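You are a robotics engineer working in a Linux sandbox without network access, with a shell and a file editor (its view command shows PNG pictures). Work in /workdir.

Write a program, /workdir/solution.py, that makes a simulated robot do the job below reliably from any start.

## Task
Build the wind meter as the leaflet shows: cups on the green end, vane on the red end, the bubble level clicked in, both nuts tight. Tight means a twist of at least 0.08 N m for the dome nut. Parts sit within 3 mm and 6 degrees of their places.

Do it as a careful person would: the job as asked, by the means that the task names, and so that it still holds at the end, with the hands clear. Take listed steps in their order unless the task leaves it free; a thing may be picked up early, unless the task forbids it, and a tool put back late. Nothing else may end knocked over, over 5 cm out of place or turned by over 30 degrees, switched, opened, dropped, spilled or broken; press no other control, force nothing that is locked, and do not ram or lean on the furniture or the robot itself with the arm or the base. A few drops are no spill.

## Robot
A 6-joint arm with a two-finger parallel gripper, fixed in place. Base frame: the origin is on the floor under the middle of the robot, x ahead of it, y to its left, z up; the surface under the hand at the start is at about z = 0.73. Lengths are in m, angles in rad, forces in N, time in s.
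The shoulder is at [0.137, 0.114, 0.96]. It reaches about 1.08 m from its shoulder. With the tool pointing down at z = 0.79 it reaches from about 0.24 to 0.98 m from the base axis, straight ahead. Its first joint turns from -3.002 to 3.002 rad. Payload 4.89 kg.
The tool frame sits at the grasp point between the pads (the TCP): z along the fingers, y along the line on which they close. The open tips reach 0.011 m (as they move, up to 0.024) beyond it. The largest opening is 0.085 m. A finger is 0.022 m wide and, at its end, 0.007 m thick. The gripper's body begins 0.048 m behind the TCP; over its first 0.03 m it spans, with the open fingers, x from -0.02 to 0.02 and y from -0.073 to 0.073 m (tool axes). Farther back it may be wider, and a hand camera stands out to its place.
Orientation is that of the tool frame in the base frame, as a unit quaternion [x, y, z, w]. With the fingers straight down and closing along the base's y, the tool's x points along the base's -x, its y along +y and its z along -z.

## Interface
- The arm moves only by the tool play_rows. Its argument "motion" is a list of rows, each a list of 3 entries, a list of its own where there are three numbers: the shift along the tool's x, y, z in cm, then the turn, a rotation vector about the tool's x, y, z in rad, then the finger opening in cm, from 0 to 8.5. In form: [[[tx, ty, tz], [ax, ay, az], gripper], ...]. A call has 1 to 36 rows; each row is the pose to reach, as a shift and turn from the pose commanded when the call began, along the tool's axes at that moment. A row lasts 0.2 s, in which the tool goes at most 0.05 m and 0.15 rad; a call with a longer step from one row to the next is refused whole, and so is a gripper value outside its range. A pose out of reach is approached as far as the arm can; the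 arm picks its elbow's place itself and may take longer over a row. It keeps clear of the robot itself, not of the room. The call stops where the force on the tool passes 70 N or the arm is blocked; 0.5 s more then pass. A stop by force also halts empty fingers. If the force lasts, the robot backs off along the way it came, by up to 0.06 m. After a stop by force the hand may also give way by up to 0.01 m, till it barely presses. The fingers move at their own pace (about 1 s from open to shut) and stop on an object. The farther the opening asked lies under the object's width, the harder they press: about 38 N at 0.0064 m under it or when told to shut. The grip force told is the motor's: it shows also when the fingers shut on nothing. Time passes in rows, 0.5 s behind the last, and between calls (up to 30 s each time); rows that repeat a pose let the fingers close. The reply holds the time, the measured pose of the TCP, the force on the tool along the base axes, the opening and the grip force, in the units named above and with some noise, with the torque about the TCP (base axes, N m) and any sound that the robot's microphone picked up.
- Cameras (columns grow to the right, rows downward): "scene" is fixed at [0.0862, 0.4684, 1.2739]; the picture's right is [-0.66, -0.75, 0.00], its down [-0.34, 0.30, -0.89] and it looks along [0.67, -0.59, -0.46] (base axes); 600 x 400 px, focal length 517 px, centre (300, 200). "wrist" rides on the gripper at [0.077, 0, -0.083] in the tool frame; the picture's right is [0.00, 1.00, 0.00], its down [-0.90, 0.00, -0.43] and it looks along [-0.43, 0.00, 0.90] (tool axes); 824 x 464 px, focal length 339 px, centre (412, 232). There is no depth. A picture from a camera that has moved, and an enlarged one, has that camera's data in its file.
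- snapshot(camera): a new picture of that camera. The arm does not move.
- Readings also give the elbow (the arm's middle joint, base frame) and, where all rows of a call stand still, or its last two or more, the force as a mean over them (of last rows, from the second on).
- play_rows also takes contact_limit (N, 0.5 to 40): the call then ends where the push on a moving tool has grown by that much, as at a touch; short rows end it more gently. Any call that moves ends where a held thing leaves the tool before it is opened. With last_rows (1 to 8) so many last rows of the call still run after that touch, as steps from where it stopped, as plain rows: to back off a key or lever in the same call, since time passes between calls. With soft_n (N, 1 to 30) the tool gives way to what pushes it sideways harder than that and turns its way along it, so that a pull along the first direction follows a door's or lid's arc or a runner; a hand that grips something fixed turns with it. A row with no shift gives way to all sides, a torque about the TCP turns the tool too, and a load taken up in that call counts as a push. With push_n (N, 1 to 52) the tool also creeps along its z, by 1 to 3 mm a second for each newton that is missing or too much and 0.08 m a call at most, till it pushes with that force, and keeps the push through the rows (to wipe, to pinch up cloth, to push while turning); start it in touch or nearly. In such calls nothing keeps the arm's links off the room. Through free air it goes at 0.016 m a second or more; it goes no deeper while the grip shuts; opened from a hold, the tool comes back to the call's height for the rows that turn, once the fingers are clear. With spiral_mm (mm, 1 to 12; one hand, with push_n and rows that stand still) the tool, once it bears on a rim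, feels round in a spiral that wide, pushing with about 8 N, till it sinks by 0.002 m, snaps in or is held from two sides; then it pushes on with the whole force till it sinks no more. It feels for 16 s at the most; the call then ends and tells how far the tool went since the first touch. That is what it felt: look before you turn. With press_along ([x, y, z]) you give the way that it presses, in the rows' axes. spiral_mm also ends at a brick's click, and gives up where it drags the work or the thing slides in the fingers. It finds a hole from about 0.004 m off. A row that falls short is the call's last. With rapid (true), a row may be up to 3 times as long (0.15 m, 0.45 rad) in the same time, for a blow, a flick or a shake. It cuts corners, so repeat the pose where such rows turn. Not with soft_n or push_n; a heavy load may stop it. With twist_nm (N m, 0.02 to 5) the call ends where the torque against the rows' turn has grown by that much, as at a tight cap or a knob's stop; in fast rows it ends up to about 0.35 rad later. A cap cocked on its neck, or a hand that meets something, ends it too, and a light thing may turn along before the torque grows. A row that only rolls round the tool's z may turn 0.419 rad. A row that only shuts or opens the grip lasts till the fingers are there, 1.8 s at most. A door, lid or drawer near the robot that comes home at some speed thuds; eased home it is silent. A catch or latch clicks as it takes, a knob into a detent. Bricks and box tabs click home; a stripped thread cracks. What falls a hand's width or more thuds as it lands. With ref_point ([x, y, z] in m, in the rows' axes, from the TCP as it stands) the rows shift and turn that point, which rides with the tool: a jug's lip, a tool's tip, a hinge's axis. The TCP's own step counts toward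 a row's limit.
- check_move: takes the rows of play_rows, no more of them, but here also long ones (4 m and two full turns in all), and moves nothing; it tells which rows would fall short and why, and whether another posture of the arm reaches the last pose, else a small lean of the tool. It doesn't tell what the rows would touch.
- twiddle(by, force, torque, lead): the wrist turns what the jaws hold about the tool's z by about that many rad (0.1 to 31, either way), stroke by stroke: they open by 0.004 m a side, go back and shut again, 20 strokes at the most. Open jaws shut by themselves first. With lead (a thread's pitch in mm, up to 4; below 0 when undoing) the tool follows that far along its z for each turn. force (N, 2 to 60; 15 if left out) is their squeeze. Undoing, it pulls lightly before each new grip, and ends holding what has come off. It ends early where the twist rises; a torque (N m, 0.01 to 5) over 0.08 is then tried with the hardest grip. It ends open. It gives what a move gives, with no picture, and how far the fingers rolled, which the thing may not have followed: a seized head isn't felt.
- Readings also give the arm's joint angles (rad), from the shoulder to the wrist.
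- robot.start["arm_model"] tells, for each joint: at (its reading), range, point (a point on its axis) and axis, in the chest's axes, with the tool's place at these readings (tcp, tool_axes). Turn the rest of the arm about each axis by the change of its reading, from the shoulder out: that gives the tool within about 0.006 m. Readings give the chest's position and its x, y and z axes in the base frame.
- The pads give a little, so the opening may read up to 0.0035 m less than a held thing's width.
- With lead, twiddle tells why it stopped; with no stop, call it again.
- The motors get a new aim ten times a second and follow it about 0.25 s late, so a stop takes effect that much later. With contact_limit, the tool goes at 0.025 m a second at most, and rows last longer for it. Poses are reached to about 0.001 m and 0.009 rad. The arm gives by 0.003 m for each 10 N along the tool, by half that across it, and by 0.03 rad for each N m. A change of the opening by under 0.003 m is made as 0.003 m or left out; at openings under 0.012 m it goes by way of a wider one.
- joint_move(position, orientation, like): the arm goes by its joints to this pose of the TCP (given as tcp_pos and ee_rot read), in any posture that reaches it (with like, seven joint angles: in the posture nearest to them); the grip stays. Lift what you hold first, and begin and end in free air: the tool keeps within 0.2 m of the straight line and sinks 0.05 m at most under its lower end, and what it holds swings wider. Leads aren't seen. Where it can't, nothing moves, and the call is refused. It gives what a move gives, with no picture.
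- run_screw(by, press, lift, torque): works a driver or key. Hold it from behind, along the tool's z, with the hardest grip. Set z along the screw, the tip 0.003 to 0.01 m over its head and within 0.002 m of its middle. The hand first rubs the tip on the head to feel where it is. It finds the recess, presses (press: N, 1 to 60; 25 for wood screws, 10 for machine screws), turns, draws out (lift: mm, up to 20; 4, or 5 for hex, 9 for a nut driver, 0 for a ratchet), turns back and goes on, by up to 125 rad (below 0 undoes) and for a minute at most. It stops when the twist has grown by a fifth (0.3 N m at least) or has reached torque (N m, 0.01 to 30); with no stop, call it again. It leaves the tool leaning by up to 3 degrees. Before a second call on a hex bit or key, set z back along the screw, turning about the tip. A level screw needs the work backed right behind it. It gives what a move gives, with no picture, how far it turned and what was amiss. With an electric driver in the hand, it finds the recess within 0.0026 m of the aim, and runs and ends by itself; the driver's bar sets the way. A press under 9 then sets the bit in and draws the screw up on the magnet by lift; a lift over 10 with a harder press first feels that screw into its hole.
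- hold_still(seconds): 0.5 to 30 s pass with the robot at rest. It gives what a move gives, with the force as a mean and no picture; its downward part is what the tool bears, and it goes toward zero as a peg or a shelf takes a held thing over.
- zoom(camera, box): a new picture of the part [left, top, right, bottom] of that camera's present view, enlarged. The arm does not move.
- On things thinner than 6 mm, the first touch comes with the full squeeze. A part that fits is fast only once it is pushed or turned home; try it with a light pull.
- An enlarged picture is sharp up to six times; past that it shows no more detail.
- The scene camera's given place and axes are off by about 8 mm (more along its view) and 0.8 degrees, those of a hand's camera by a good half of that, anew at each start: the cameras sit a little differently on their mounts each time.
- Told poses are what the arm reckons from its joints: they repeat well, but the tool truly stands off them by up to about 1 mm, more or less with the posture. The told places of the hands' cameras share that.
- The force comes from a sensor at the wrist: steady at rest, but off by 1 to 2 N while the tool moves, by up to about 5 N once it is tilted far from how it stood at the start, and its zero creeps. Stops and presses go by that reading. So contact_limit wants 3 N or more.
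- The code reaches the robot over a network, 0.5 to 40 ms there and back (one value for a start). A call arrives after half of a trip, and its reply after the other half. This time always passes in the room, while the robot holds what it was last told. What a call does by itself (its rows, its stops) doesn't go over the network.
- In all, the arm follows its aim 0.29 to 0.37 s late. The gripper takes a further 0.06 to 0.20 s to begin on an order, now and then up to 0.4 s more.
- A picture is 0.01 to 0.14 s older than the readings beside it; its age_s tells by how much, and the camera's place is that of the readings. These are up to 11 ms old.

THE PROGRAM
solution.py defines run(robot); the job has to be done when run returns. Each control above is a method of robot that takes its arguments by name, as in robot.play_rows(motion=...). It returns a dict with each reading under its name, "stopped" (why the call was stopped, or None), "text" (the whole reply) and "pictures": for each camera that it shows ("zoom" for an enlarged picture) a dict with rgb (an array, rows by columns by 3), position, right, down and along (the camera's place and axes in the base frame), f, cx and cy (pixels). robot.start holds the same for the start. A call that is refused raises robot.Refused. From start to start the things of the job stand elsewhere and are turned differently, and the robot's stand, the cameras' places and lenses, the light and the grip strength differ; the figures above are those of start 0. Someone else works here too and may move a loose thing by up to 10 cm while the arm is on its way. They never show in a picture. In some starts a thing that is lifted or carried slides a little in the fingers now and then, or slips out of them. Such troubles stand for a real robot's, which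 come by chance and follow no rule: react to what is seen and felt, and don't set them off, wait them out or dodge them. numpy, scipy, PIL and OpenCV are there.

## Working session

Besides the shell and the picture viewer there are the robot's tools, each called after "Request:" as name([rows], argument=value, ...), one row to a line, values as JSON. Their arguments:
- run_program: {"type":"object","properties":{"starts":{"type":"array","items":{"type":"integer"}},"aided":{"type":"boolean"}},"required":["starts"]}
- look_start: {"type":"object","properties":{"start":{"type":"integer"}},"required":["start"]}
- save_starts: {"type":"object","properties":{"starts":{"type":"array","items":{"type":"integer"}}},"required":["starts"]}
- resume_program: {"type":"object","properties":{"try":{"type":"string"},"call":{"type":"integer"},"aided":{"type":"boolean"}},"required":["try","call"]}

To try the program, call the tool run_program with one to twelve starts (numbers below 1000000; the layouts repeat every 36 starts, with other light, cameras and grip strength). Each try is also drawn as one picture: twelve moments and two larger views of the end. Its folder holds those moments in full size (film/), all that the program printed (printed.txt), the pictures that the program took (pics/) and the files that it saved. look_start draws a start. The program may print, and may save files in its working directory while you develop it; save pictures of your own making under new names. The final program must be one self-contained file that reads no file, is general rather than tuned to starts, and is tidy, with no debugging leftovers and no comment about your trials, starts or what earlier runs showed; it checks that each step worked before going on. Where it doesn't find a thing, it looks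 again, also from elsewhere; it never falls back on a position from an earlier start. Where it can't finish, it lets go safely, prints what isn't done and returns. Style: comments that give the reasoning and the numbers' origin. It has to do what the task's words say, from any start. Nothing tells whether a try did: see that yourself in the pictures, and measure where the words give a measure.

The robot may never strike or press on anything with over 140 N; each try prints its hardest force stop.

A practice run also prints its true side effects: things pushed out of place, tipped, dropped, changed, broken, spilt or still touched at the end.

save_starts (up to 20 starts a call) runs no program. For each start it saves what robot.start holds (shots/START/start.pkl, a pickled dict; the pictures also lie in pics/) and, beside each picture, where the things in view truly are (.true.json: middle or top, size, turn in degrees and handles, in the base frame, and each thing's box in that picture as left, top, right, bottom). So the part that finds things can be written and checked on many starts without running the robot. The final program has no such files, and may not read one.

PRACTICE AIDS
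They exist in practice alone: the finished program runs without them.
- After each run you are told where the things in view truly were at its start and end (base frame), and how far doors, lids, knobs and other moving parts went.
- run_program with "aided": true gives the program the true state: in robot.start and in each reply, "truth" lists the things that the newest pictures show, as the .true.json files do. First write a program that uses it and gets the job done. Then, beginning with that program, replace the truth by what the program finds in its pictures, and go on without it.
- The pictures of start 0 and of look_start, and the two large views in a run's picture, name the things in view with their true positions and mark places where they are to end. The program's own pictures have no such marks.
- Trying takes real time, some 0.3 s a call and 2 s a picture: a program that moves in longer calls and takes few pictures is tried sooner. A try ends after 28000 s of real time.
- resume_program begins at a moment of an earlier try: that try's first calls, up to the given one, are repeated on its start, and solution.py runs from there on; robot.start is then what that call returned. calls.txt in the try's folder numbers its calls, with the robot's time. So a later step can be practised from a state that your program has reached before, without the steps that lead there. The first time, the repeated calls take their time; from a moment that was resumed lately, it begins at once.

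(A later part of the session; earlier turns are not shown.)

```bash
cd /workdir/dev && ls -la p*.py && cat final.sh && wc -l p*.py && ls /workdir; ls /workdir/tries 2>/dev/null | tail -8
```

```text
-rw-r--r-- 1 agent agent 10201 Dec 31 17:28 p1_geo.py
-rw-r--r-- 1 agent agent  6763 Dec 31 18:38 p2_kit.py
-rw-r--r-- 1 agent agent 11037 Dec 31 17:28 p3_see.py
-rw-r--r-- 1 agent agent 12131 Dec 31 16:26 p4_arm.py
-rw-r--r-- 1 agent agent 17258 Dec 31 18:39 p5_find.py
-rw-r--r-- 1 agent agent 16006 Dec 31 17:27 p6_bench.py
-rw-r--r-- 1 agent agent 25863 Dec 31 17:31 p7_hand.py
-rw-r--r-- 1 agent agent 40398 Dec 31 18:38 p8_job.py
-rw-r--r-- 1 agent agent   485 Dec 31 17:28 p9_run.py
-rw-r--r-- 1 agent agent   723 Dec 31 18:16 pl.py
#!/bin/bash
# final build: all parts without the development lines
cd /workdir/dev; cat p[1-9]*.py | grep -v '#DEV' > ${1:-../solution.py}; python -m py_compile ${1:-../solution.py} && wc ${1:-../solution.py}
   245 p1_geo.py
   123 p2_kit.py
   202 p3_see.py
   225 p4_arm.py
   333 p5_find.py
   295 p6_bench.py
   447 p7_hand.py
   747 p8_job.py
    16 p9_run.py
    10 pl.py
  2643 total
__pycache__
bak24
bak28
bak30
bak31
dev
final_v1.py
pics
runs
shots
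solution.py
start0
```

```bash
cd /workdir/dev && cat p1_geo.py p2_kit.py
```

```text
"""Build the wind meter in the leaflet's order: bubble level, sensors, housings, bearings, hubs,
cups, tail and pointer, nuts.

Every thing is modelled as a few solids. Colours in pictures from above propose where it is, and
its edges in enlarged pictures fix that to a few tenths of a millimetre, after the hand camera has
been calibrated on a bearing. The last millimetres of each move go by feel. Each step checks its
result; after a trouble the bench is looked over anew and the step is tried again.

Lengths are in m and angles in rad unless they are said to be in mm or degrees. A "place" or "hand"
is a pose in the base frame, the latter that of the tool.
"""
import copy
import itertools

import cv2
import numpy as np
from scipy.optimize import least_squares
from scipy.spatial import cKDTree
from scipy.spatial.transform import Rotation

MM = 0.001
DEG = np.pi / 180
X, Y, Z = np.eye(3)
SAME = np.eye(4)


class Trouble(Exception):
    """A step did not work out; the text says how."""


# ----------------------------------------------------------------------------------------
# Poses (4 x 4 matrices)
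# ----------------------------------------------------------------------------------------

def length(v):
    return np.linalg.norm(v, axis=-1)


def unit(v):
    return v / np.maximum(length(v), 1e-12)[..., None]


def wrap(angle, period=2 * np.pi):
    return (angle + period / 2) % period - period / 2


def pose(axes=np.eye(3), origin=(0, 0, 0)):
    result = np.eye(4)
    result[:3, :3], result[:3, 3] = axes, origin
    return result


def shift(vector):
    return pose(origin=vector)


def turn(vector):
    return pose(cv2.Rodrigues(np.asarray(vector, float))[0])


def raised(place, height):
    return shift(height * Z) @ place


def turn_vector(place):
    return Rotation.from_matrix(place[:3, :3]).as_rotvec()


def inverse(place):
    return pose(place[:3, :3].T, -place[:3, 3] @ place[:3, :3])


def apply(place, points):
    return np.asarray(points) @ place[:3, :3].T + place[:3, 3]


def heading(vector):
    return np.arctan2(vector[1], vector[0])


def level_way(angle):
    return np.array([np.cos(angle), np.sin(angle), 0])


def blend(first, last, share):
    """The pose that share of the way from first to last."""
    result = first @ turn(share * turn_vector(inverse(first) @ last))
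    result[:3, 3] = first[:3, 3] + share * (last[:3, 3] - first[:3, 3])
    return result


def pointing_down(yaw, lean=0.0):
    """Fingers down and leaning toward yaw, with the camera on the side they lean away from."""
    return turn(yaw * Z) @ turn(-lean * Y) @ pose(np.diag([-1.0, 1, -1]))


# ----------------------------------------------------------------------------------------
# Shapes
# ----------------------------------------------------------------------------------------

def along_lines(starts, ends, spacing):
    """Evenly spread points on straight lines, with each line's direction."""
    starts, ends = np.asarray(starts, float), np.asarray(ends, float)
    counts = np.ceil(length(ends - starts) / spacing).astype(int)
    line = np.repeat(np.arange(len(counts)), counts)
    share = np.concatenate([(np.arange(n) + 0.5) / max(n, 1) for n in counts])
    return starts[line] + share[:, None] * (ends - starts)[line], unit(ends - starts)[line]


def along_circle(radius, height, spacing):
    angle = np.linspace(0, 2 * np.pi, max(8, int(2 * np.pi * radius / spacing)), endpoint=False)
    cos, sin = np.cos(angle), np.sin(angle)
    return np.c_[radius * cos, radius * sin, height + 0 * cos], np.c_[-sin, cos, 0 * cos]


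def joined(pairs):
    return tuple(np.concatenate(column) for column in zip(*pairs))


class Solid:
    """An outline (mm, anticlockwise) spun about z or, given a thickness, drawn out along y."""

    GRID = 0.1 * MM

    def __init__(self, outline, thickness=None, place=SAME, rings=(), squares=()):
        self.outline = np.array(outline, float) * MM
        self.half = thickness and thickness * MM / 2
        self.place = place
        sides = unit(np.roll(self.outline, -1, 0) - self.outline)
        bends = np.arccos(np.clip((sides * np.roll(sides, 1, 0)).sum(1), -1, 1))
        self.corners = self.outline[bends > 25 * DEG]
        # A sharp corner shows all round, as do the given rings (radius, height), which are
        # printed on the solid. A blunt one shows only where it forms the silhouette.
        self.rings = [c for c in self.outline[bends > 55 * DEG] if c[0] > 0] + [np.array(r) * MM for r in rings]
        self.blunt = [(self.outline[k], sides[[k - 1, k]]) for k in np.flatnonzero((bends > 25 * DEG) & (bends <= 55 * DEG))]
        self.squares = squares      # the mouths of sockets
        # The inside is kept as a bitmap, pared by 0.2 mm so that no edge hides itself.
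        self.low = self.outline.min(0) - 5 * self.GRID
        cells = np.round((self.outline - self.low) / self.GRID).astype(np.int32)
        if not self.half:
            cells[self.outline[:, 0] == 0, 0] = 0
        bitmap = cv2.fillPoly(np.zeros(cells.max(0)[::-1] + 6, np.uint8), [cells], 1)
        self.bitmap = cv2.erode(bitmap, np.ones((5, 5))) > 0

    def holds(self, points):
        x, y, z = np.moveaxis(apply(inverse(self.place), points), -1, 0)
        across = x if self.half else np.hypot(x, y)
        rows, columns = self.bitmap.shape
        inside = self.bitmap[np.clip((z - self.low[1]) / self.GRID + 0.5, 0, rows - 1).astype(int),
                             np.clip((across - self.low[0]) / self.GRID + 0.5, 0, columns - 1).astype(int)]
        return inside & (np.abs(y) < self.half - 0.2 * MM) if self.half else inside

    def edges(self, eye, spacing):
        """Points and directions of all lines that may show in a picture taken from eye."""
        flat, way = along_lines(self.outline, np.roll(self.outline, -1, 0), spacing)
        if self.half:
            found = [(np.insert(flat, 1, y, 1), np.insert(way, 1, 0, 1)) for y in (-self.half, self.half)]
            found.append(along_lines(*(np.insert(self.corners, 1, y, 1) for y in (-self.half, self.half)), spacing))
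        else:
            found = [along_circle(*ring, spacing) for ring in self.rings]
            found += [along_lines(s, np.roll(s, -1, 0), spacing) for s in self.squares]
            eye = apply(inverse(self.place), eye)
            found += self.horizons(eye, flat, way)
            for (radius, height), sides in self.blunt:
                points, ways = along_circle(radius, height, spacing)
                facing = [(np.cross(ways, Z) * up - Z * out) * (eye - points) for out, up in sides]
                keep = facing[0].sum(1) * facing[1].sum(1) < 0
                found.append((points[keep], ways[keep]))
        points, ways = joined(found)
        return apply(self.place, points), ways @ self.place[:3, :3].T

    @staticmethod
    def horizons(eye, flat, way):
        """Where the line of sight grazes the spun surface, left and right."""
        (radius, height), (outward, upward) = flat.T, (way[:, 1], -way[:, 0])
        cos = radius - upward * (eye[2] - height) / np.where(outward > 0.01, outward, 1e-9)
        cos /= max(np.hypot(eye[0], eye[1]), 1e-9)
        keep = (np.abs(cos) < 1) & (outward > 0.01)
        found = []
        for side in (-1, 1):
            angle = heading(eye) + side * np.arccos(cos[keep])
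            spoke = np.c_[np.cos(angle), np.sin(angle), 0 * angle]
            points = spoke * radius[keep, None] + Z * height[keep, None]
            normals = spoke * outward[keep, None] + Z * upward[keep, None]
            found.append((points, unit(np.cross(normals, eye - points))))
        return found

    def skin(self, spacing):
        """Points all over the surface."""
        flat = np.r_[self.outline, along_lines(self.outline, np.roll(self.outline, -1, 0), spacing)[0]]
        if self.half:
            cells = np.argwhere(self.bitmap[::round(spacing / self.GRID), ::round(spacing / self.GRID)])
            face = self.low + cells[:, ::-1] * spacing
            layers = np.linspace(-self.half, self.half, int(2 * self.half / spacing) + 2)
            found = [np.insert(flat, 1, y, 1) for y in layers] + [np.insert(face, 1, y, 1) for y in layers[[0, -1]]]
        else:
            found = [along_circle(*ring, spacing)[0] for ring in flat]
        points = apply(self.place, np.concatenate(found))
        return points[np.unique(np.round(points * 2 / spacing), axis=0, return_index=True)[1]]


class Shape:
    """A rigid thing made of solids."""

    def __init__(self, name, *solids, spacing=3 * MM):
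        self.name, self.solids = name, solids
        self.skin = np.concatenate([solid.skin(spacing) for solid in solids])
        self.low, self.high = self.skin.min(0), self.skin.max(0)
        self.middle = (self.low + self.high) / 2
        self.size = length(self.high - self.low)

    def holds(self, points):
        return np.any([solid.holds(points) for solid in self.solids], 0)

    def edges(self, eye, spacing):
        """The edges that the shape does not hide from eye itself."""
        points, ways = joined([solid.edges(eye, spacing) for solid in self.solids])
        steps = np.r_[0, np.geomspace(0.3 * MM, 8 * MM, 14), np.arange(9 * MM, min(self.size, 0.1), 1.2 * MM)]
        hidden = self.holds(points[:, None] + steps[:, None] * unit(eye - points)[:, None]).any(1)
        return points[~hidden], ways[~hidden]


def assembled(name, members):
    """One shape made of several, each with its place."""
    solids = []
    for shape, place in members:
        for solid in map(copy.copy, shape.solids):
            solid.place = place @ solid.place
            solids.append(solid)
    return Shape(name, *solids)


def block(x_from, x_to, z_from, z_to, thickness, place=SAME):
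    return Solid([(x_from, z_from), (x_to, z_from), (x_to, z_to), (x_from, z_to)], thickness, place)


def drum(radius, z_from, z_to, place=SAME):
    return Solid([(0, z_from), (radius, z_from), (radius, z_to), (0, z_to)], place=place)


def arc(radius, z_middle, from_degrees, to_degrees):
    angles = np.linspace(from_degrees, to_degrees, 31) * DEG
    return list(zip(np.round(radius * np.cos(angles), 6), z_middle + radius * np.sin(angles)))


# ----------------------------------------------------------------------------------------
# The kit. Sizes are in mm, measured in enlarged pictures of the hand camera. A round part
# has its origin in the middle of its underside. A part with a peg has it where peg and stem
# cross, with x along the stem and the peg down.
# ----------------------------------------------------------------------------------------

BORE = 3.3                  # radius of every bore; the shafts have 3.0
SOCKET_RADIUS = 13.4 * MM   # from a hub's axis to the middle of a socket
HUB_FACE = 16 * MM          # the face with the sockets
BOSS_WIDTH = 15 * MM        # of the boss that stands on that face
STEM_HALF = 3 * MM          # stems are 6 mm square and rest on the hub's face
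PEG_WIDTH = 8 * MM          # along the stem
PEG_DEPTH = 11 * MM         # how far a peg goes into its socket
BOWL = np.array([56, 3, 0]) * MM   # middle of a cup's rim
BOWL_RADIUS = 20 * MM
NOSE_WIDTH = 14 * MM        # of the pointer
HALF_SPAN = 115 * MM        # from the middle of the cross arm to a shaft
BEAM_TOP = 50 * MM
THREAD_PITCH = 1 * MM       # M6


def sensor(name):
    return Shape(name, Solid([(BORE, 0), (13.5, 0), (13.5, 8.5), (BORE, 8.5)], rings=[(13.5, 6.9)]))


def housing(name, top):
    return Shape(name, Solid([(15, 0), (19, 0), (19, 13), (13.5, 21), (13.5, top - 0.8), (12.7, top),
                              (10.3, top), (9.8, top - 0.6), (9.8, top - 3), (BORE, top - 3),
                              (BORE, 12), (15, 12)], rings=[(10.1, top)]))


def hub(name, sockets):
    """Each socket is given by its direction in degrees and its width."""
    mouths = [apply(turn(angle * DEG * Z) @ shift([SOCKET_RADIUS, 0, HUB_FACE]),
                    np.array([(-1, -1, 0), (1, -1, 0), (1, 1, 0), (-1, 1, 0)]) * (8.6, width, 0) * MM / 2)
              for angle, width in sockets]
    return Shape(name, Solid([(BORE, 0), (21, 0), (21, 15.4), (20.4, 16), (7.5, 16), (7.5, 22), (BORE, 22)],
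                             rings=[(20.7, 15.7)], squares=mouths))


def peg(width):
    return Solid([(-2.8, -14.4), (2.8, -14.4), (4, -13.2), (4, 3), (-4, 3), (-4, -13.2)], width)


def shaft(top, place=SAME):
    """Its top 25 mm, on which only the tip's flat and the end of the thread show as rings."""
    solid = Solid([(0, top - 25), (3, top - 25), (3, top - 2), (2, top), (0, top)], place=place)
    solid.rings = np.array([(2, top), (3, top - 9.5)]) * MM
    return solid


LEVEL = Shape("bubble level", Solid([(0, 0), (9.9, 0), (9.9, 11.3), (9.2, 12), (0, 12)],
                                    rings=[(3.95, 12), (3.55, 12), (2.3, 12)]))
SPEED_SENSOR = sensor("speed sensor")
DIRECTION_SENSOR = sensor("direction sensor")
TALL_HOUSING = housing("tall housing", 50)
SHORT_HOUSING = housing("short housing", 28)
SEAL_RINGS = [(7.9, 6), (5.05, 6)]
BEARING = Shape("ball bearing", Solid([(BORE, 0), (9.4, 0), (9.4, 5.6), (8.9, 6), (BORE, 6)], rings=SEAL_RINGS))
CUP_HUB = hub("cup hub", [(0, 8.6), (120, 8.6), (240, 8.6)])
VANE_HUB = hub("vane hub", [(0, 6.6), (180, 11.6)])
NUT = Shape("dome nut", Solid([(3, 0), (12, 0), (12, 10.7)] + arc(13.2, 4.8, 29, 90) + [(0, 12), (3, 12)]))
CUP = Shape("wind cup", peg(8), block(4, 37, -2.8, 2.8, 5.6),
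            Solid(arc(20, 0, -90, 0) + arc(18.7, 0, 0, -90), place=shift(BOWL) @ turn(-90 * DEG * X)))
TAIL = Shape("vane tail", peg(11), block(4, 50, -3, 3, 6),
             Solid([(35, -3), (60, -11.3), (98, -11.3), (100, -10.3), (100.7, -8.5), (104.3, 46.5), (103.5, 49),
                    (101, 50.3), (83.5, 50.3), (81.5, 49.5), (35, 3)], 2))
POINTER = Shape("vane pointer", peg(6), block(4, 26, -3, 3, 6),
                Solid([(0, 26), (4.5, 26), (7, 29.3), (7, 42), (4.5, 51.5), (1.5, 57.7), (0, 57.7)],
                      place=turn(90 * DEG * Y)))

HUBS = (CUP_HUB, VANE_HUB)
PEGGED = (CUP, TAIL, POINTER)
BULK = {CUP: BOWL, TAIL: np.array([80, 0, 17]) * MM, POINTER: np.array([36, 0, 0]) * MM}    # bowl, fin and nose
PARTS = [LEVEL, SPEED_SENSOR, DIRECTION_SENSOR, TALL_HOUSING, SHORT_HOUSING, BEARING, BEARING,
         CUP_HUB, VANE_HUB, CUP, CUP, CUP, TAIL, POINTER, NUT, NUT]

# The cross arm has its origin under the middle of its foot and x toward the red end.
GREEN, RED = shift(-HALF_SPAN * X), shift(HALF_SPAN * X)
SEAT = Solid([(10.5, 50), (12.3, 50), (12.3, 53.8), (10.5, 53.8)])
CROSS_ARM = Shape("cross arm", drum(50, 0, 13), drum(13, 13, 36.5), block(-115, 115, 36.5, 50, 28), SEAT,
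                  drum(19.1, 33.5, 50.4, GREEN), drum(3, 50.4, 110.6, GREEN), shaft(135.6, GREEN),
                  drum(19.1, 33.5, 50.4, RED), drum(3, 50.4, 88.6, RED), shaft(113.6, RED))
SHAFT_TIP = Shape("shaft", shaft(0))

# What holds the parts at the start. A rack has its origin on the mat under a socket of its
# rail, with x the way the stems point.
BEARING_STAND = Shape("bearing stand", drum(14.5, 0, 3.5), drum(5.5, 3.5, 11))
CUP_RACK = Shape("cup rack", block(-21, 70, 0, 5, 156), block(-13, 13, 5, 23, 156))
VANE_RACK = Shape("vane rack", block(-21, 78, 0, 5, 110), block(-13, 13, 5, 23, 110))
# An A3 board that leans back by 28 degrees; taking it as steeper errs on the safe side.
LEAFLET = Shape("leaflet", block(0, 3, 0, 305, 425, turn(25 * DEG * Y)), spacing=8 * MM)
FIXTURES = [CROSS_ARM, CUP_RACK, VANE_RACK, LEAFLET]
MAT_TOP, TABLE_TOP = 0.738, 0.730   # the kit lies on a green mat, 8 mm thick and 0.36 by 0.82 m
MAT_HALF = np.array([0.18, 0.41])


# ----------------------------------------------------------------------------------------
# The hand, as boxes in the tool frame (mm), from the robot's data and its pictures
# ----------------------------------------------------------------------------------------

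PAD_HALF = 11 * MM


def tip_reach(opening):
    """How far the tips stand beyond the TCP. They swing on 57 mm links, from 24 mm to 11 mm."""
    return 11 * MM + 57 * MM * (np.sqrt(1 - (opening / 2 / (57 * MM) - 0.103) ** 2) - 0.767)


def hand_boxes(opening):
    """Lower and upper corners: pad, pad holder, knuckle and links of each finger, then the rest."""
    side, tip = opening / 2 / MM, tip_reach(opening) / MM
    finger = [((-11, side, tip - 38), (11, side + 7, tip)),
              ((-8, side + 7, tip - 38), (8, side + 14, tip - 3)),
              ((-14, side, tip - 58), (14, side + 32, tip - 36)),
              ((-20, min(side, 12 + side / 3), -48), (20, min(side + 48, 73), tip - 50))]
    mirrored = [((a[0], -b[1], a[2]), (b[0], -a[1], b[2])) for a, b in finger]
    rest = [((-20, -73, -95), (20, 73, -48)), ((-40, -42, -190), (40, 42, -92)),
            ((-56, -20, -128), (-30, 20, -78)), ((38, -16, -128), (100, 16, -80)),
            ((-65, -65, -305), (65, 65, -180))]
    return np.array(finger + mirrored + rest).transpose(1, 0, 2) * MM
```

```bash
cd /workdir/dev && cat p3_see.py p4_arm.py
```

```text
# ----------------------------------------------------------------------------------------
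# Pictures, and fitting shapes to their edges
# ----------------------------------------------------------------------------------------

FAINT = 5.0     # a step in shade of this size counts as half an edge; the grain stays under it


def told_camera(picture):
    axes = np.array([picture["right"], picture["down"], picture["along"]]).T
    return pose(Rotation.from_matrix(axes).as_matrix(), picture["position"])


class View:
    """A picture with the camera's pose and, for the hand camera, the hand's."""

    def __init__(self, picture, correction=SAME, hand=None, opening=0.0):
        self.rgb = np.asarray(picture["rgb"])
        self.told = told_camera(picture)
        self.camera = self.told @ correction
        self.hand, self.opening = hand, opening
        self.covers = []    # things that may hide a piece of what is looked at
        self.focal = picture["f"]
        self.centre = np.array([picture["cx"], picture["cy"]]) - 0.5
        self.size = np.array(self.rgb.shape[1::-1])
        # The square root spreads the dark shades, where the black parts have their edges.
        self.shades = cv2.GaussianBlur(16 * np.sqrt(self.rgb.astype(np.float32) + 6), (0, 0), 0.8)

    @property
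    def eye(self):
        return self.camera[:3, 3]

    def project(self, points):
        local = apply(inverse(self.camera), points)
        return self.centre + self.focal * local[..., :2] / np.maximum(local[..., 2:], 1e-3)

    def on_plane(self, pixels, height):
        slopes = (np.asarray(pixels, float) - self.centre) / self.focal
        rays = np.concatenate([slopes, np.ones_like(slopes[..., :1])], -1) @ self.camera[:3, :3].T
        return self.eye + rays * (height - self.eye[2]) / np.minimum(rays[..., 2:], -1e-6)

    def pixel_size(self, point):
        return length(point - self.eye) / self.focal

    def shows(self, points):
        """Which points lie in the frame and not behind the hand or a cover."""
        pixels = self.project(points)
        shown = ((pixels > 4) & (pixels < self.size - 5)).all(-1)
        if self.hand is not None:
            low, high = hand_boxes(self.opening)[:, :9]
            eye, ends = apply(inverse(self.hand), self.eye), apply(inverse(self.hand), points)
            ray = (ends - eye)[..., None, :] + 1e-9
            first, second = (low - 0.5 * MM - eye) / ray, (high + 0.5 * MM - eye) / ray
            enters, leaves = np.minimum(first, second).max(-1), np.maximum(first, second).min(-1)
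            shown &= ~((enters < leaves) & (enters < 1) & (leaves > 0)).any(-1)
        for thing in self.covers:
            line = points[..., None, :] + np.arange(4)[:, None] * 5 * MM * unit(self.eye - points)[..., None, :]
            shown &= ~thing.shape.holds(apply(inverse(thing.place), line)).any(-1)
        return shown

    def outline(self, shape, place, most=500):
        """The edges of a shape that this view shows, in the shape's frame."""
        spacing = max(5 * self.pixel_size(place[:3, 3]), shape.size / 120)
        points, ways = shape.edges(apply(inverse(place), self.eye), spacing)
        keep = np.flatnonzero(self.shows(apply(place, points)))
        # Lines that run toward the camera crowd together; one point for each spot is enough.
        spots = np.round(self.project(apply(place, points[keep])) * self.pixel_size(place[:3, 3]) / (0.6 * spacing))
        keep = keep[np.sort(np.unique(spots, axis=0, return_index=True)[1])]
        keep = keep[np.linspace(0, len(keep) - 1, min(most, len(keep))).astype(int)]
        return points[keep], ways[keep]

    def steps_across(self, points, ways, reach):
        """Look reach pixels to both sides of each point; gives where the shade steps, and how much."""
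        pixels = self.project(points)
        along = unit(self.project(points + 0.1 * MM * ways) - pixels)
        normal = np.c_[along[:, 1], -along[:, 0]]
        offsets = np.arange(-reach - 2, reach + 3.0)
        grid = (pixels[:, None, None] + offsets[:, None, None] * normal[:, None, None]
                + np.linspace(-3, 3, 5)[:, None] * along[:, None, None])
        shades = cv2.remap(self.shades, grid.reshape(len(points), -1, 2).astype(np.float32), None,
                           cv2.INTER_LINEAR, borderMode=cv2.BORDER_REPLICATE)
        shades = shades.reshape(len(points), len(offsets), 5, 3).mean(2)
        step = length(shades[:, 2:] - shades[:, :-2]) / np.sqrt(3)
        before, here, after = step[:, :-2], step[:, 1:-1], step[:, 2:]
        peak = (here >= before) & (here > after)
        vertex = 0.5 * (before - after) / np.minimum(before - 2 * here + after, -1e-6)
        return pixels, normal, offsets[2:-2] + peak * vertex, peak * here

    def edge_maps(self, shrink):
        """For eight directions, how much each spot of the shrunk picture looks like such an edge."""
        small = cv2.resize(self.shades, None, fx=1 / shrink, fy=1 / shrink, interpolation=cv2.INTER_AREA)
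        right, down = (cv2.Sobel(small, cv2.CV_32F, *d) / 4 for d in ((1, 0), (0, 1)))
        steps = np.array([length(down * np.cos(a) - right * np.sin(a)) / np.sqrt(3)
                          for a in np.arange(8) * np.pi / 8], np.float32)
        steps = np.maximum(steps - np.roll(steps, 4, 0), 0)
        return np.pad(steps / (steps + 3 * FAINT), ((0, 0), (1, 1), (1, 1)))


def rate_places(views, shape, places, grain, like=None):
    """How well the shape's edges lie on edges at each of many places, which are grain apart."""
    like = places[len(places) // 2] if like is None else like
    places = np.asarray(places)
    total = np.zeros(len(places))
    for view in views:
        points, ways = view.outline(shape, like, most=160)
        if len(points) < 8:
            continue
        shrink = max(1.0, grain / view.pixel_size(like[:3, 3]))
        maps = view.edge_maps(shrink)
        for first in range(0, len(places), 2000):
            some = places[first:first + 2000]
            pixels, ahead = (view.project(p @ some[:, :3, :3].transpose(0, 2, 1) + some[:, None, :3, 3])
                             for p in (points, points + 0.1 * MM * ways))
            way = np.arctan2(*np.moveaxis(ahead - pixels, -1, 0)[::-1])
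            cell = np.clip((pixels + 0.5) / shrink + 1, 0, np.array(maps.shape[:0:-1]) - 1).astype(int)
            found = maps[np.round(way * 8 / np.pi).astype(int) % 8, cell[..., 1], cell[..., 0]]
            total[first:first + 2000] += found.mean(1) / len(views)
    return total


def spread(place, *ranges):
    """All places made by moving along (or, with an angle, about) the given axes of a place.

    Each range is (move, axis, reach, step), move being shift or turn.
    """
    places = place[None]
    for move, axis, reach, step in ranges:
        count = round(reach / step)
        moves = np.array([move(axis * step * k) for k in range(-count, count + 1)])
        places = (places[:, None] @ moves[None]).reshape(-1, 4, 4)
    return places


def fit(views, shape, place, slack, reach=1.2 * MM, expected=None):
    """Pull a shape's edges onto the edges in the views; gives its place and the share that met one.

    slack is the spread of the place about the expected one: three shifts and three turns in
    the shape's frame. Each edge point is drawn to all steps of shade near it, the nearer and
    stronger the more, and "near" narrows from round to round.

    The share, called met below, is about 0.5 to 0.9 for a true fit, and lower for black on black.
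    Chance edges alone give up to about 0.3, so the limits put on it lie between the two.
    """
    expected = place if expected is None else expected
    stiffness = np.diag(1 / np.square(slack))
    met = 0.0
    for near in (reach, reach / 2.5, reach / 5):
        seen = []
        for view in views:
            points, ways = view.outline(shape, place)
            if len(points) >= 8:
                pixel = view.pixel_size(place[:3, 3])
                pixels = int(np.clip(near / pixel, 3, 30))
                seen.append((view, points, pixel, pixels)
                            + view.steps_across(apply(place, points), ways @ place[:3, :3].T, pixels))
        if not seen:
            return place, 0.0
        for narrowing in np.geomspace(2, 5, 5):
            away = inverse(expected) @ place
            matrix, pull, shares = stiffness.copy(), -stiffness @ np.r_[away[:3, 3], turn_vector(away)], []
            for view, points, pixel, pixels, start, normal, offset, step in seen:
                world = apply(place, points)
                now = view.project(world)
                miss = offset - ((now - start) * normal).sum(1)[:, None]
                strength = step ** 2 / (step ** 2 + FAINT ** 2)
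                draw = strength * np.sqrt(step / FAINT) * np.exp(-0.5 * (miss / max(0.7, pixels / narrowing)) ** 2)
                drawn = draw.sum(1)
                slope = np.stack([((view.project(world + 0.01 * MM * axis) - now) * normal).sum(1)
                                  for axis in place[:3, :3].T], 1) / (0.01 * MM)
                slope = np.c_[slope, np.cross(points, slope)]
                # Errors of neighbouring points are alike, so a view counts as 30 readings,
                # each good to half a pixel or, where that is finer, to the model's 0.1 mm.
                weight = drawn / (drawn + 0.2) * 30 / len(points) / max(0.5, 0.1 * MM / pixel) ** 2
                matrix += (slope.T * weight) @ slope
                pull += (slope.T * weight) @ ((draw * miss).sum(1) / (drawn + 1e-9))
                shares.append((strength * (np.abs(miss) < max(1.0, 0.25 * MM / pixel))).max(1))
            change = np.linalg.solve(matrix, pull)
            place = place @ shift(change[:3]) @ turn(change[3:])
            met = np.concatenate(shares).mean()
    return place, met


def search(views, shape, place, slack):
    """Like fit, from farther off: scatter places, keep the best and scatter anew round them."""
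    dice, pivot = np.random.default_rng(0), shift(shape.middle)
    mean, scatter, best = np.zeros(6), np.diag(np.square(slack)), place
    for grain in np.geomspace(max(slack[:3].max() / 2, 0.5 * MM), 0.5 * MM, 7):
        steps = dice.multivariate_normal(mean, scatter, 2000)
        moves = np.tile(SAME, (len(steps), 1, 1))
        moves[:, :3, :3], moves[:, :3, 3] = Rotation.from_rotvec(steps[:, 3:]).as_matrix(), steps[:, :3]
        places = place @ pivot @ moves @ inverse(pivot)
        # Where the views leave a choice, the place nearest to the expected one wins.
        rates = rate_places(views, shape, places, grain, best) - 0.002 * np.square(steps / slack).sum(1)
        order = np.argsort(-rates)[:100]
        mean, scatter, best = steps[order].mean(0), 1.3 * np.cov(steps[order].T), places[order[0]]
    return fit(views, shape, best, slack, expected=place)


def slack(shifts, turns):
    """A spread for fit, from mm and degrees."""
    return np.r_[np.broadcast_to(shifts, 3) * MM, np.broadcast_to(turns, 3) * DEG]


# ----------------------------------------------------------------------------------------
# The arm and the hand camera
# ----------------------------------------------------------------------------------------

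ROW_SHIFT, ROW_TURN, ROWS = 0.045, 0.13, 36     # a little under the limits of play_rows
STIFFNESS = 2.2 / MM    # with which the tool presses, in N for each m that its aim lies deeper


class Arm:
    """Moves by absolute poses, and works out beforehand which of them the arm reaches."""

    def __init__(self, robot):
        self.robot = robot
        model = robot.start["arm_model"]
        real = [k for k, axis in enumerate(model["axis"]) if np.any(axis)]
        self.real, self.limits = real, np.array(model["range"])[real]
        base, shoulder, elbow, wrist, bend, _ = np.array(model["point"])[real]
        sideways, outward = np.array(model["axis"])[real][[1, 4]]
        self.base = base + robot.start["chest position"]
        self.upper_arm, self.forearm = (length(v - (v @ sideways) * sideways) for v in (elbow - shoulder, wrist - elbow))
        self.side_step = (bend - base) @ sideways
        self.wrist_step = abs((model["tcp"] - bend) @ outward)
        self.hand_length = (model["tcp"] - bend) @ np.array(model["tool_axes"][2])
        self.offset = np.zeros(3)
        self.told = ""      # the replies since it was last cleared, with the sounds heard
        self.note(robot.start)
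        self.aim = self.place.copy()
        self.zero = self.force      # what the force read when the tool last stood in free air
        self.opening = min(self.width, 85 * MM)
        self.loaded = False     # whether a part is meant to be between the fingers

    def note(self, reply):
        self.place = pose(Rotation.from_quat(reply["ee_rot"]).as_matrix(), reply["tcp_pos"] + self.offset)
        self.joints = np.array(reply["joint angles"])[self.real]
        self.force = np.array(reply.get("mean force", reply["ft_force"]))
        self.width = reply["grip_width"]
        self.told += reply["text"]
        return reply["stopped"]

    def agree_with(self, hand):
        """The told places of tool and camera differ by up to 1 mm, with the posture.

        Things are measured by the camera, so each picture's word on the hand is taken.
        """
        change = shift(hand[:3, 3] - self.place[:3, 3])
        self.offset, self.place, self.aim = apply(change, self.offset), change @ self.place, change @ self.aim

    @property
    def flipped(self):
        return self.joints[4] < 0

    @property
    def holding(self):
        return self.width > self.opening + 2 * MM

    def solve(self, place, flipped=False):
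        """Joint angles for a pose, elbow up, or None if it is out of easy reach."""
        tool_x, _, tool_z, tcp = place[:3].T
        centre = tcp - self.hand_length * tool_z - self.base
        if length(centre[:2]) < 0.28:
            return None
        swing = heading(centre) - np.arcsin(self.side_step / length(centre[:2]))
        out, side = level_way(swing), level_way(swing + np.pi / 2)
        bend = np.arccos(np.clip(tool_z @ side, -1, 1)) * (-1 if flipped else 1)
        if abs(np.sin(bend)) < 0.35:    # near this stretch the wrist would spin round
            return None
        pitch = np.arctan2(-(tool_z @ out) / np.sin(bend), -tool_z[2] / np.sin(bend))
        link = np.cos(pitch) * out - np.sin(pitch) * Z
        roll = np.arctan2(tool_x @ np.cross(link, tool_z), -tool_x @ link)
        wrist = centre - self.wrist_step * link
        cos = (((wrist @ out) ** 2 + wrist[2] ** 2 - self.upper_arm ** 2 - self.forearm ** 2)
               / (2 * self.upper_arm * self.forearm))
        if not -1 < cos < np.cos(0.22):     # 5 mm short of the stretched arm
            return None
        elbow = np.arccos(cos)
        shoulder = np.arctan2(wrist @ out, wrist[2]) - np.arctan2(self.forearm * np.sin(elbow),
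                                                                 self.upper_arm + self.forearm * cos)
        middle = self.limits[3].mean()
        joints = np.array([wrap(swing), shoulder, elbow, middle + wrap(shoulder + elbow - pitch - middle), bend, roll])
        return joints if ((joints > self.limits[:, 0] + 0.15) & (joints < self.limits[:, 1] - 0.15)).all() else None

    def forward(self, joints):
        """The tool's pose at these joint angles, and points along the wrist and the forearm."""
        swing, shoulder, elbow, wrist_turn, bend, roll = joints
        out, side = level_way(swing), level_way(swing + np.pi / 2)
        upper, fore = (np.sin(angle) * out + np.cos(angle) * Z for angle in (shoulder, shoulder + elbow))
        end = self.base + self.upper_arm * upper + self.forearm * fore
        wrist = end + self.side_step * side
        pitch = shoulder + elbow - wrist_turn
        link = np.cos(pitch) * out - np.sin(pitch) * Z
        tool_z = np.cos(bend) * side + np.sin(bend) * np.cross(side, link)
        tool_x = -np.cos(roll) * link + np.sin(roll) * np.cross(link, tool_z)
        place = pose(np.array([tool_x, np.cross(tool_z, tool_x), tool_z]).T,
                     wrist + self.wrist_step * link + self.hand_length * tool_z)
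        return place, np.array([wrist, (wrist + end) / 2, end, end - 0.08 * fore, end - 0.16 * fore])

    def bearing(self, point):
        """The yaw in which the hand leans straight away from the shoulder."""
        away = (point - self.base)[:2]
        return heading(away) - np.arcsin(min(1, self.side_step / length(away)))

    def move(self, *places, opening=None, step=ROW_SHIFT, rest=0, **options):
        """Go through the places on straight lines. Gives the reason if the robot stopped."""
        if opening is not None:
            self.opening = float(np.clip(opening, 0, 85 * MM))
        path, last = [], self.aim
        for place in places or [self.aim]:
            between = inverse(last) @ place
            count = int(max(length(between[:3, 3]) / step, length(turn_vector(between)) / ROW_TURN) + 0.999)
            path += [blend(last, place, (k + 1) / max(count, 1)) for k in range(max(count, 1))]
            last = place
        path += [last] * rest
        while path:
            # A call ends before its turn nears half a circle, where rotation vectors jump.
            moves = [inverse(self.aim) @ place for place in path[:ROWS]]
            moves = list(itertools.takewhile(lambda m: length(turn_vector(m)) < 2.8, moves))
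            rows = [[(100 * m[:3, 3]).tolist(), turn_vector(m).tolist(), 100 * self.opening] for m in moves]
            reply = self.robot.play_rows(motion=rows, **options)
            stopped = self.note(reply)
            if not stopped and "out of reach" in reply["text"]:     # a row that falls short is the last
                self.aim = self.place.copy()
                break
            if stopped:
                self.aim = self.place.copy() if "measured one" in stopped else self.nearest([self.aim] + path[:len(rows)])
                if self.loaded and "left the tool" in stopped:
                    raise Trouble("the part slipped out of the fingers")
                return stopped
            self.aim, path = path[len(rows) - 1], path[len(rows):]
        return None

    def nearest(self, path):
        """The pose on a path that the tool has got to."""
        fine = [blend(a, b, share) for a, b in zip(path, path[1:]) for share in np.linspace(0, 1, 21)]
        miss = [inverse(place) @ self.place for place in fine]
        best = fine[np.argmin([length(m[:3, 3]) + 0.03 * length(turn_vector(m)) for m in miss])].copy()
        way = unit(path[-1][:3, 3] - path[0][:3, 3])
        best[:3, 3] += way * ((self.place[:3, 3] - best[:3, 3]) @ way)
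        return best

    def settle(self, place, close=0.75 * MM):
        """In free air: go to a pose, and take up any drift between this aim and the robot's own.

        The arm takes its aim in steps of 0.9 mm and 9 mrad, so a smaller miss tells nothing.
        """
        if not np.array_equal(place, self.aim):
            self.move(place, rest=2)
        for _ in range(2):
            miss = inverse(place) @ self.place
            if length(miss[:3, 3]) < close and length(turn_vector(miss)) < close / (80 * MM):
                break
            self.aim = blend(self.aim, self.place, 0.6 if length(miss[:3, 3]) < 2 * MM else 1)
            self.move(place, rest=2)
        self.zero = self.force

    def grip(self, opening):
        self.move(opening=opening, rest=2)
        return self.width

    def feel(self, way, limit=4.0, step=1 * MM):
        """Go along a way until the push has grown by limit; True at such a touch.

        A stop takes a third of a second, in which 1 mm rows add about 4 N.
        """
        return self.move(shift(way) @ self.aim, step=step, contact_limit=limit) is not None

    def swing(self, place, joints):
        """Change between the two postures of the wrist, which no straight move can."""
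        like = np.zeros(7)
        like[self.real] = joints
        stopped = self.note(self.robot.joint_move(position=place[:3, 3].tolist(), like=like.tolist(),
                                                  orientation=Rotation.from_matrix(place[:3, :3]).as_quat().tolist()))
        self.aim = self.place.copy()
        return stopped

    def twiddle(self, angle, torque):
        """Screw on what is between the fingers. Gives how far they rolled, and why they stopped."""
        reply = self.robot.twiddle(by=angle, force=15, torque=torque, lead=THREAD_PITCH / MM)
        stopped = self.note(reply)
        self.aim, self.opening = self.place.copy(), self.width
        return reply["fingers rolled"], stopped


class Eye:
    """The hand camera. Its true place on the hand is found once, by calibrate."""

    def __init__(self, arm):
        self.arm = arm
        picture = arm.robot.start["pictures"]["wrist"]
        self.mount = inverse(arm.place) @ told_camera(picture)
        self.focal, self.size = picture["f"], np.array(picture["rgb"].shape[1::-1])
        self.correction = SAME

    def zoom(self, box):
        picture = self.arm.robot.zoom(camera="wrist", box=[int(round(edge)) for edge in box])["pictures"]["zoom"]
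        hand = told_camera(picture) @ inverse(self.mount)
        self.arm.agree_with(hand)
        return View(picture, self.correction, hand, self.arm.width)

    def look(self, points, border=6 * MM):
        """An enlarged picture that takes in the points; six times is as sharp as it gets."""
        local = apply(inverse(self.arm.place @ self.mount @ self.correction), np.reshape(points, (-1, 3)))
        pixels = self.size / 2 + self.focal * local[:, :2] / np.maximum(local[:, 2:], 0.02)
        low, high = pixels.min(0), pixels.max(0)
        needed = high - low + 2 * border * self.focal / max(local[:, 2].min(), 0.02)
        half = self.size / 2 * np.clip((needed / self.size).max(), 1 / 6, 1)
        middle = np.clip((low + high) / 2, half, self.size - half)
        return self.zoom(np.r_[middle - half, middle + half])

    def centre_on_tool(self, hands):
        """Take out of the mount that part of the offsets, at these hands, which turns with the tool."""
        matrix = np.vstack([np.c_[hand[:3, :2], np.eye(3)] for hand, _ in hands])
        print("   mount", np.linalg.lstsq(matrix, np.concatenate([offset for _, offset in hands]), rcond=None)[0] / MM)    #DEV
        self.mount[:2, 3] += np.linalg.lstsq(matrix, np.concatenate([offset for _, offset in hands]), rcond=None)[0][:2]

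    def stand(self, point, distance, hand, off_axis, aside=0.0):
        """The hand, moved to where the camera sees a point off_axis from the tool's z, toward the fingers."""
        ray = unit(np.array([-np.tan(off_axis), np.tan(aside), 1]))
        return shift(point - apply(hand, self.mount[:3, 3] + distance * ray)) @ hand

    def takes_in(self, hand, points):
        """Whether the points lie between the picture's upper edge and the fingertips."""
        x, y, z = (apply(inverse(hand), points) - self.mount[:3, 3]).T
        return ((-x > np.tan(-6 * DEG) * z) & (-x < np.tan(30 * DEG) * z) & (np.abs(y) < 0.9 * z)).all()
```

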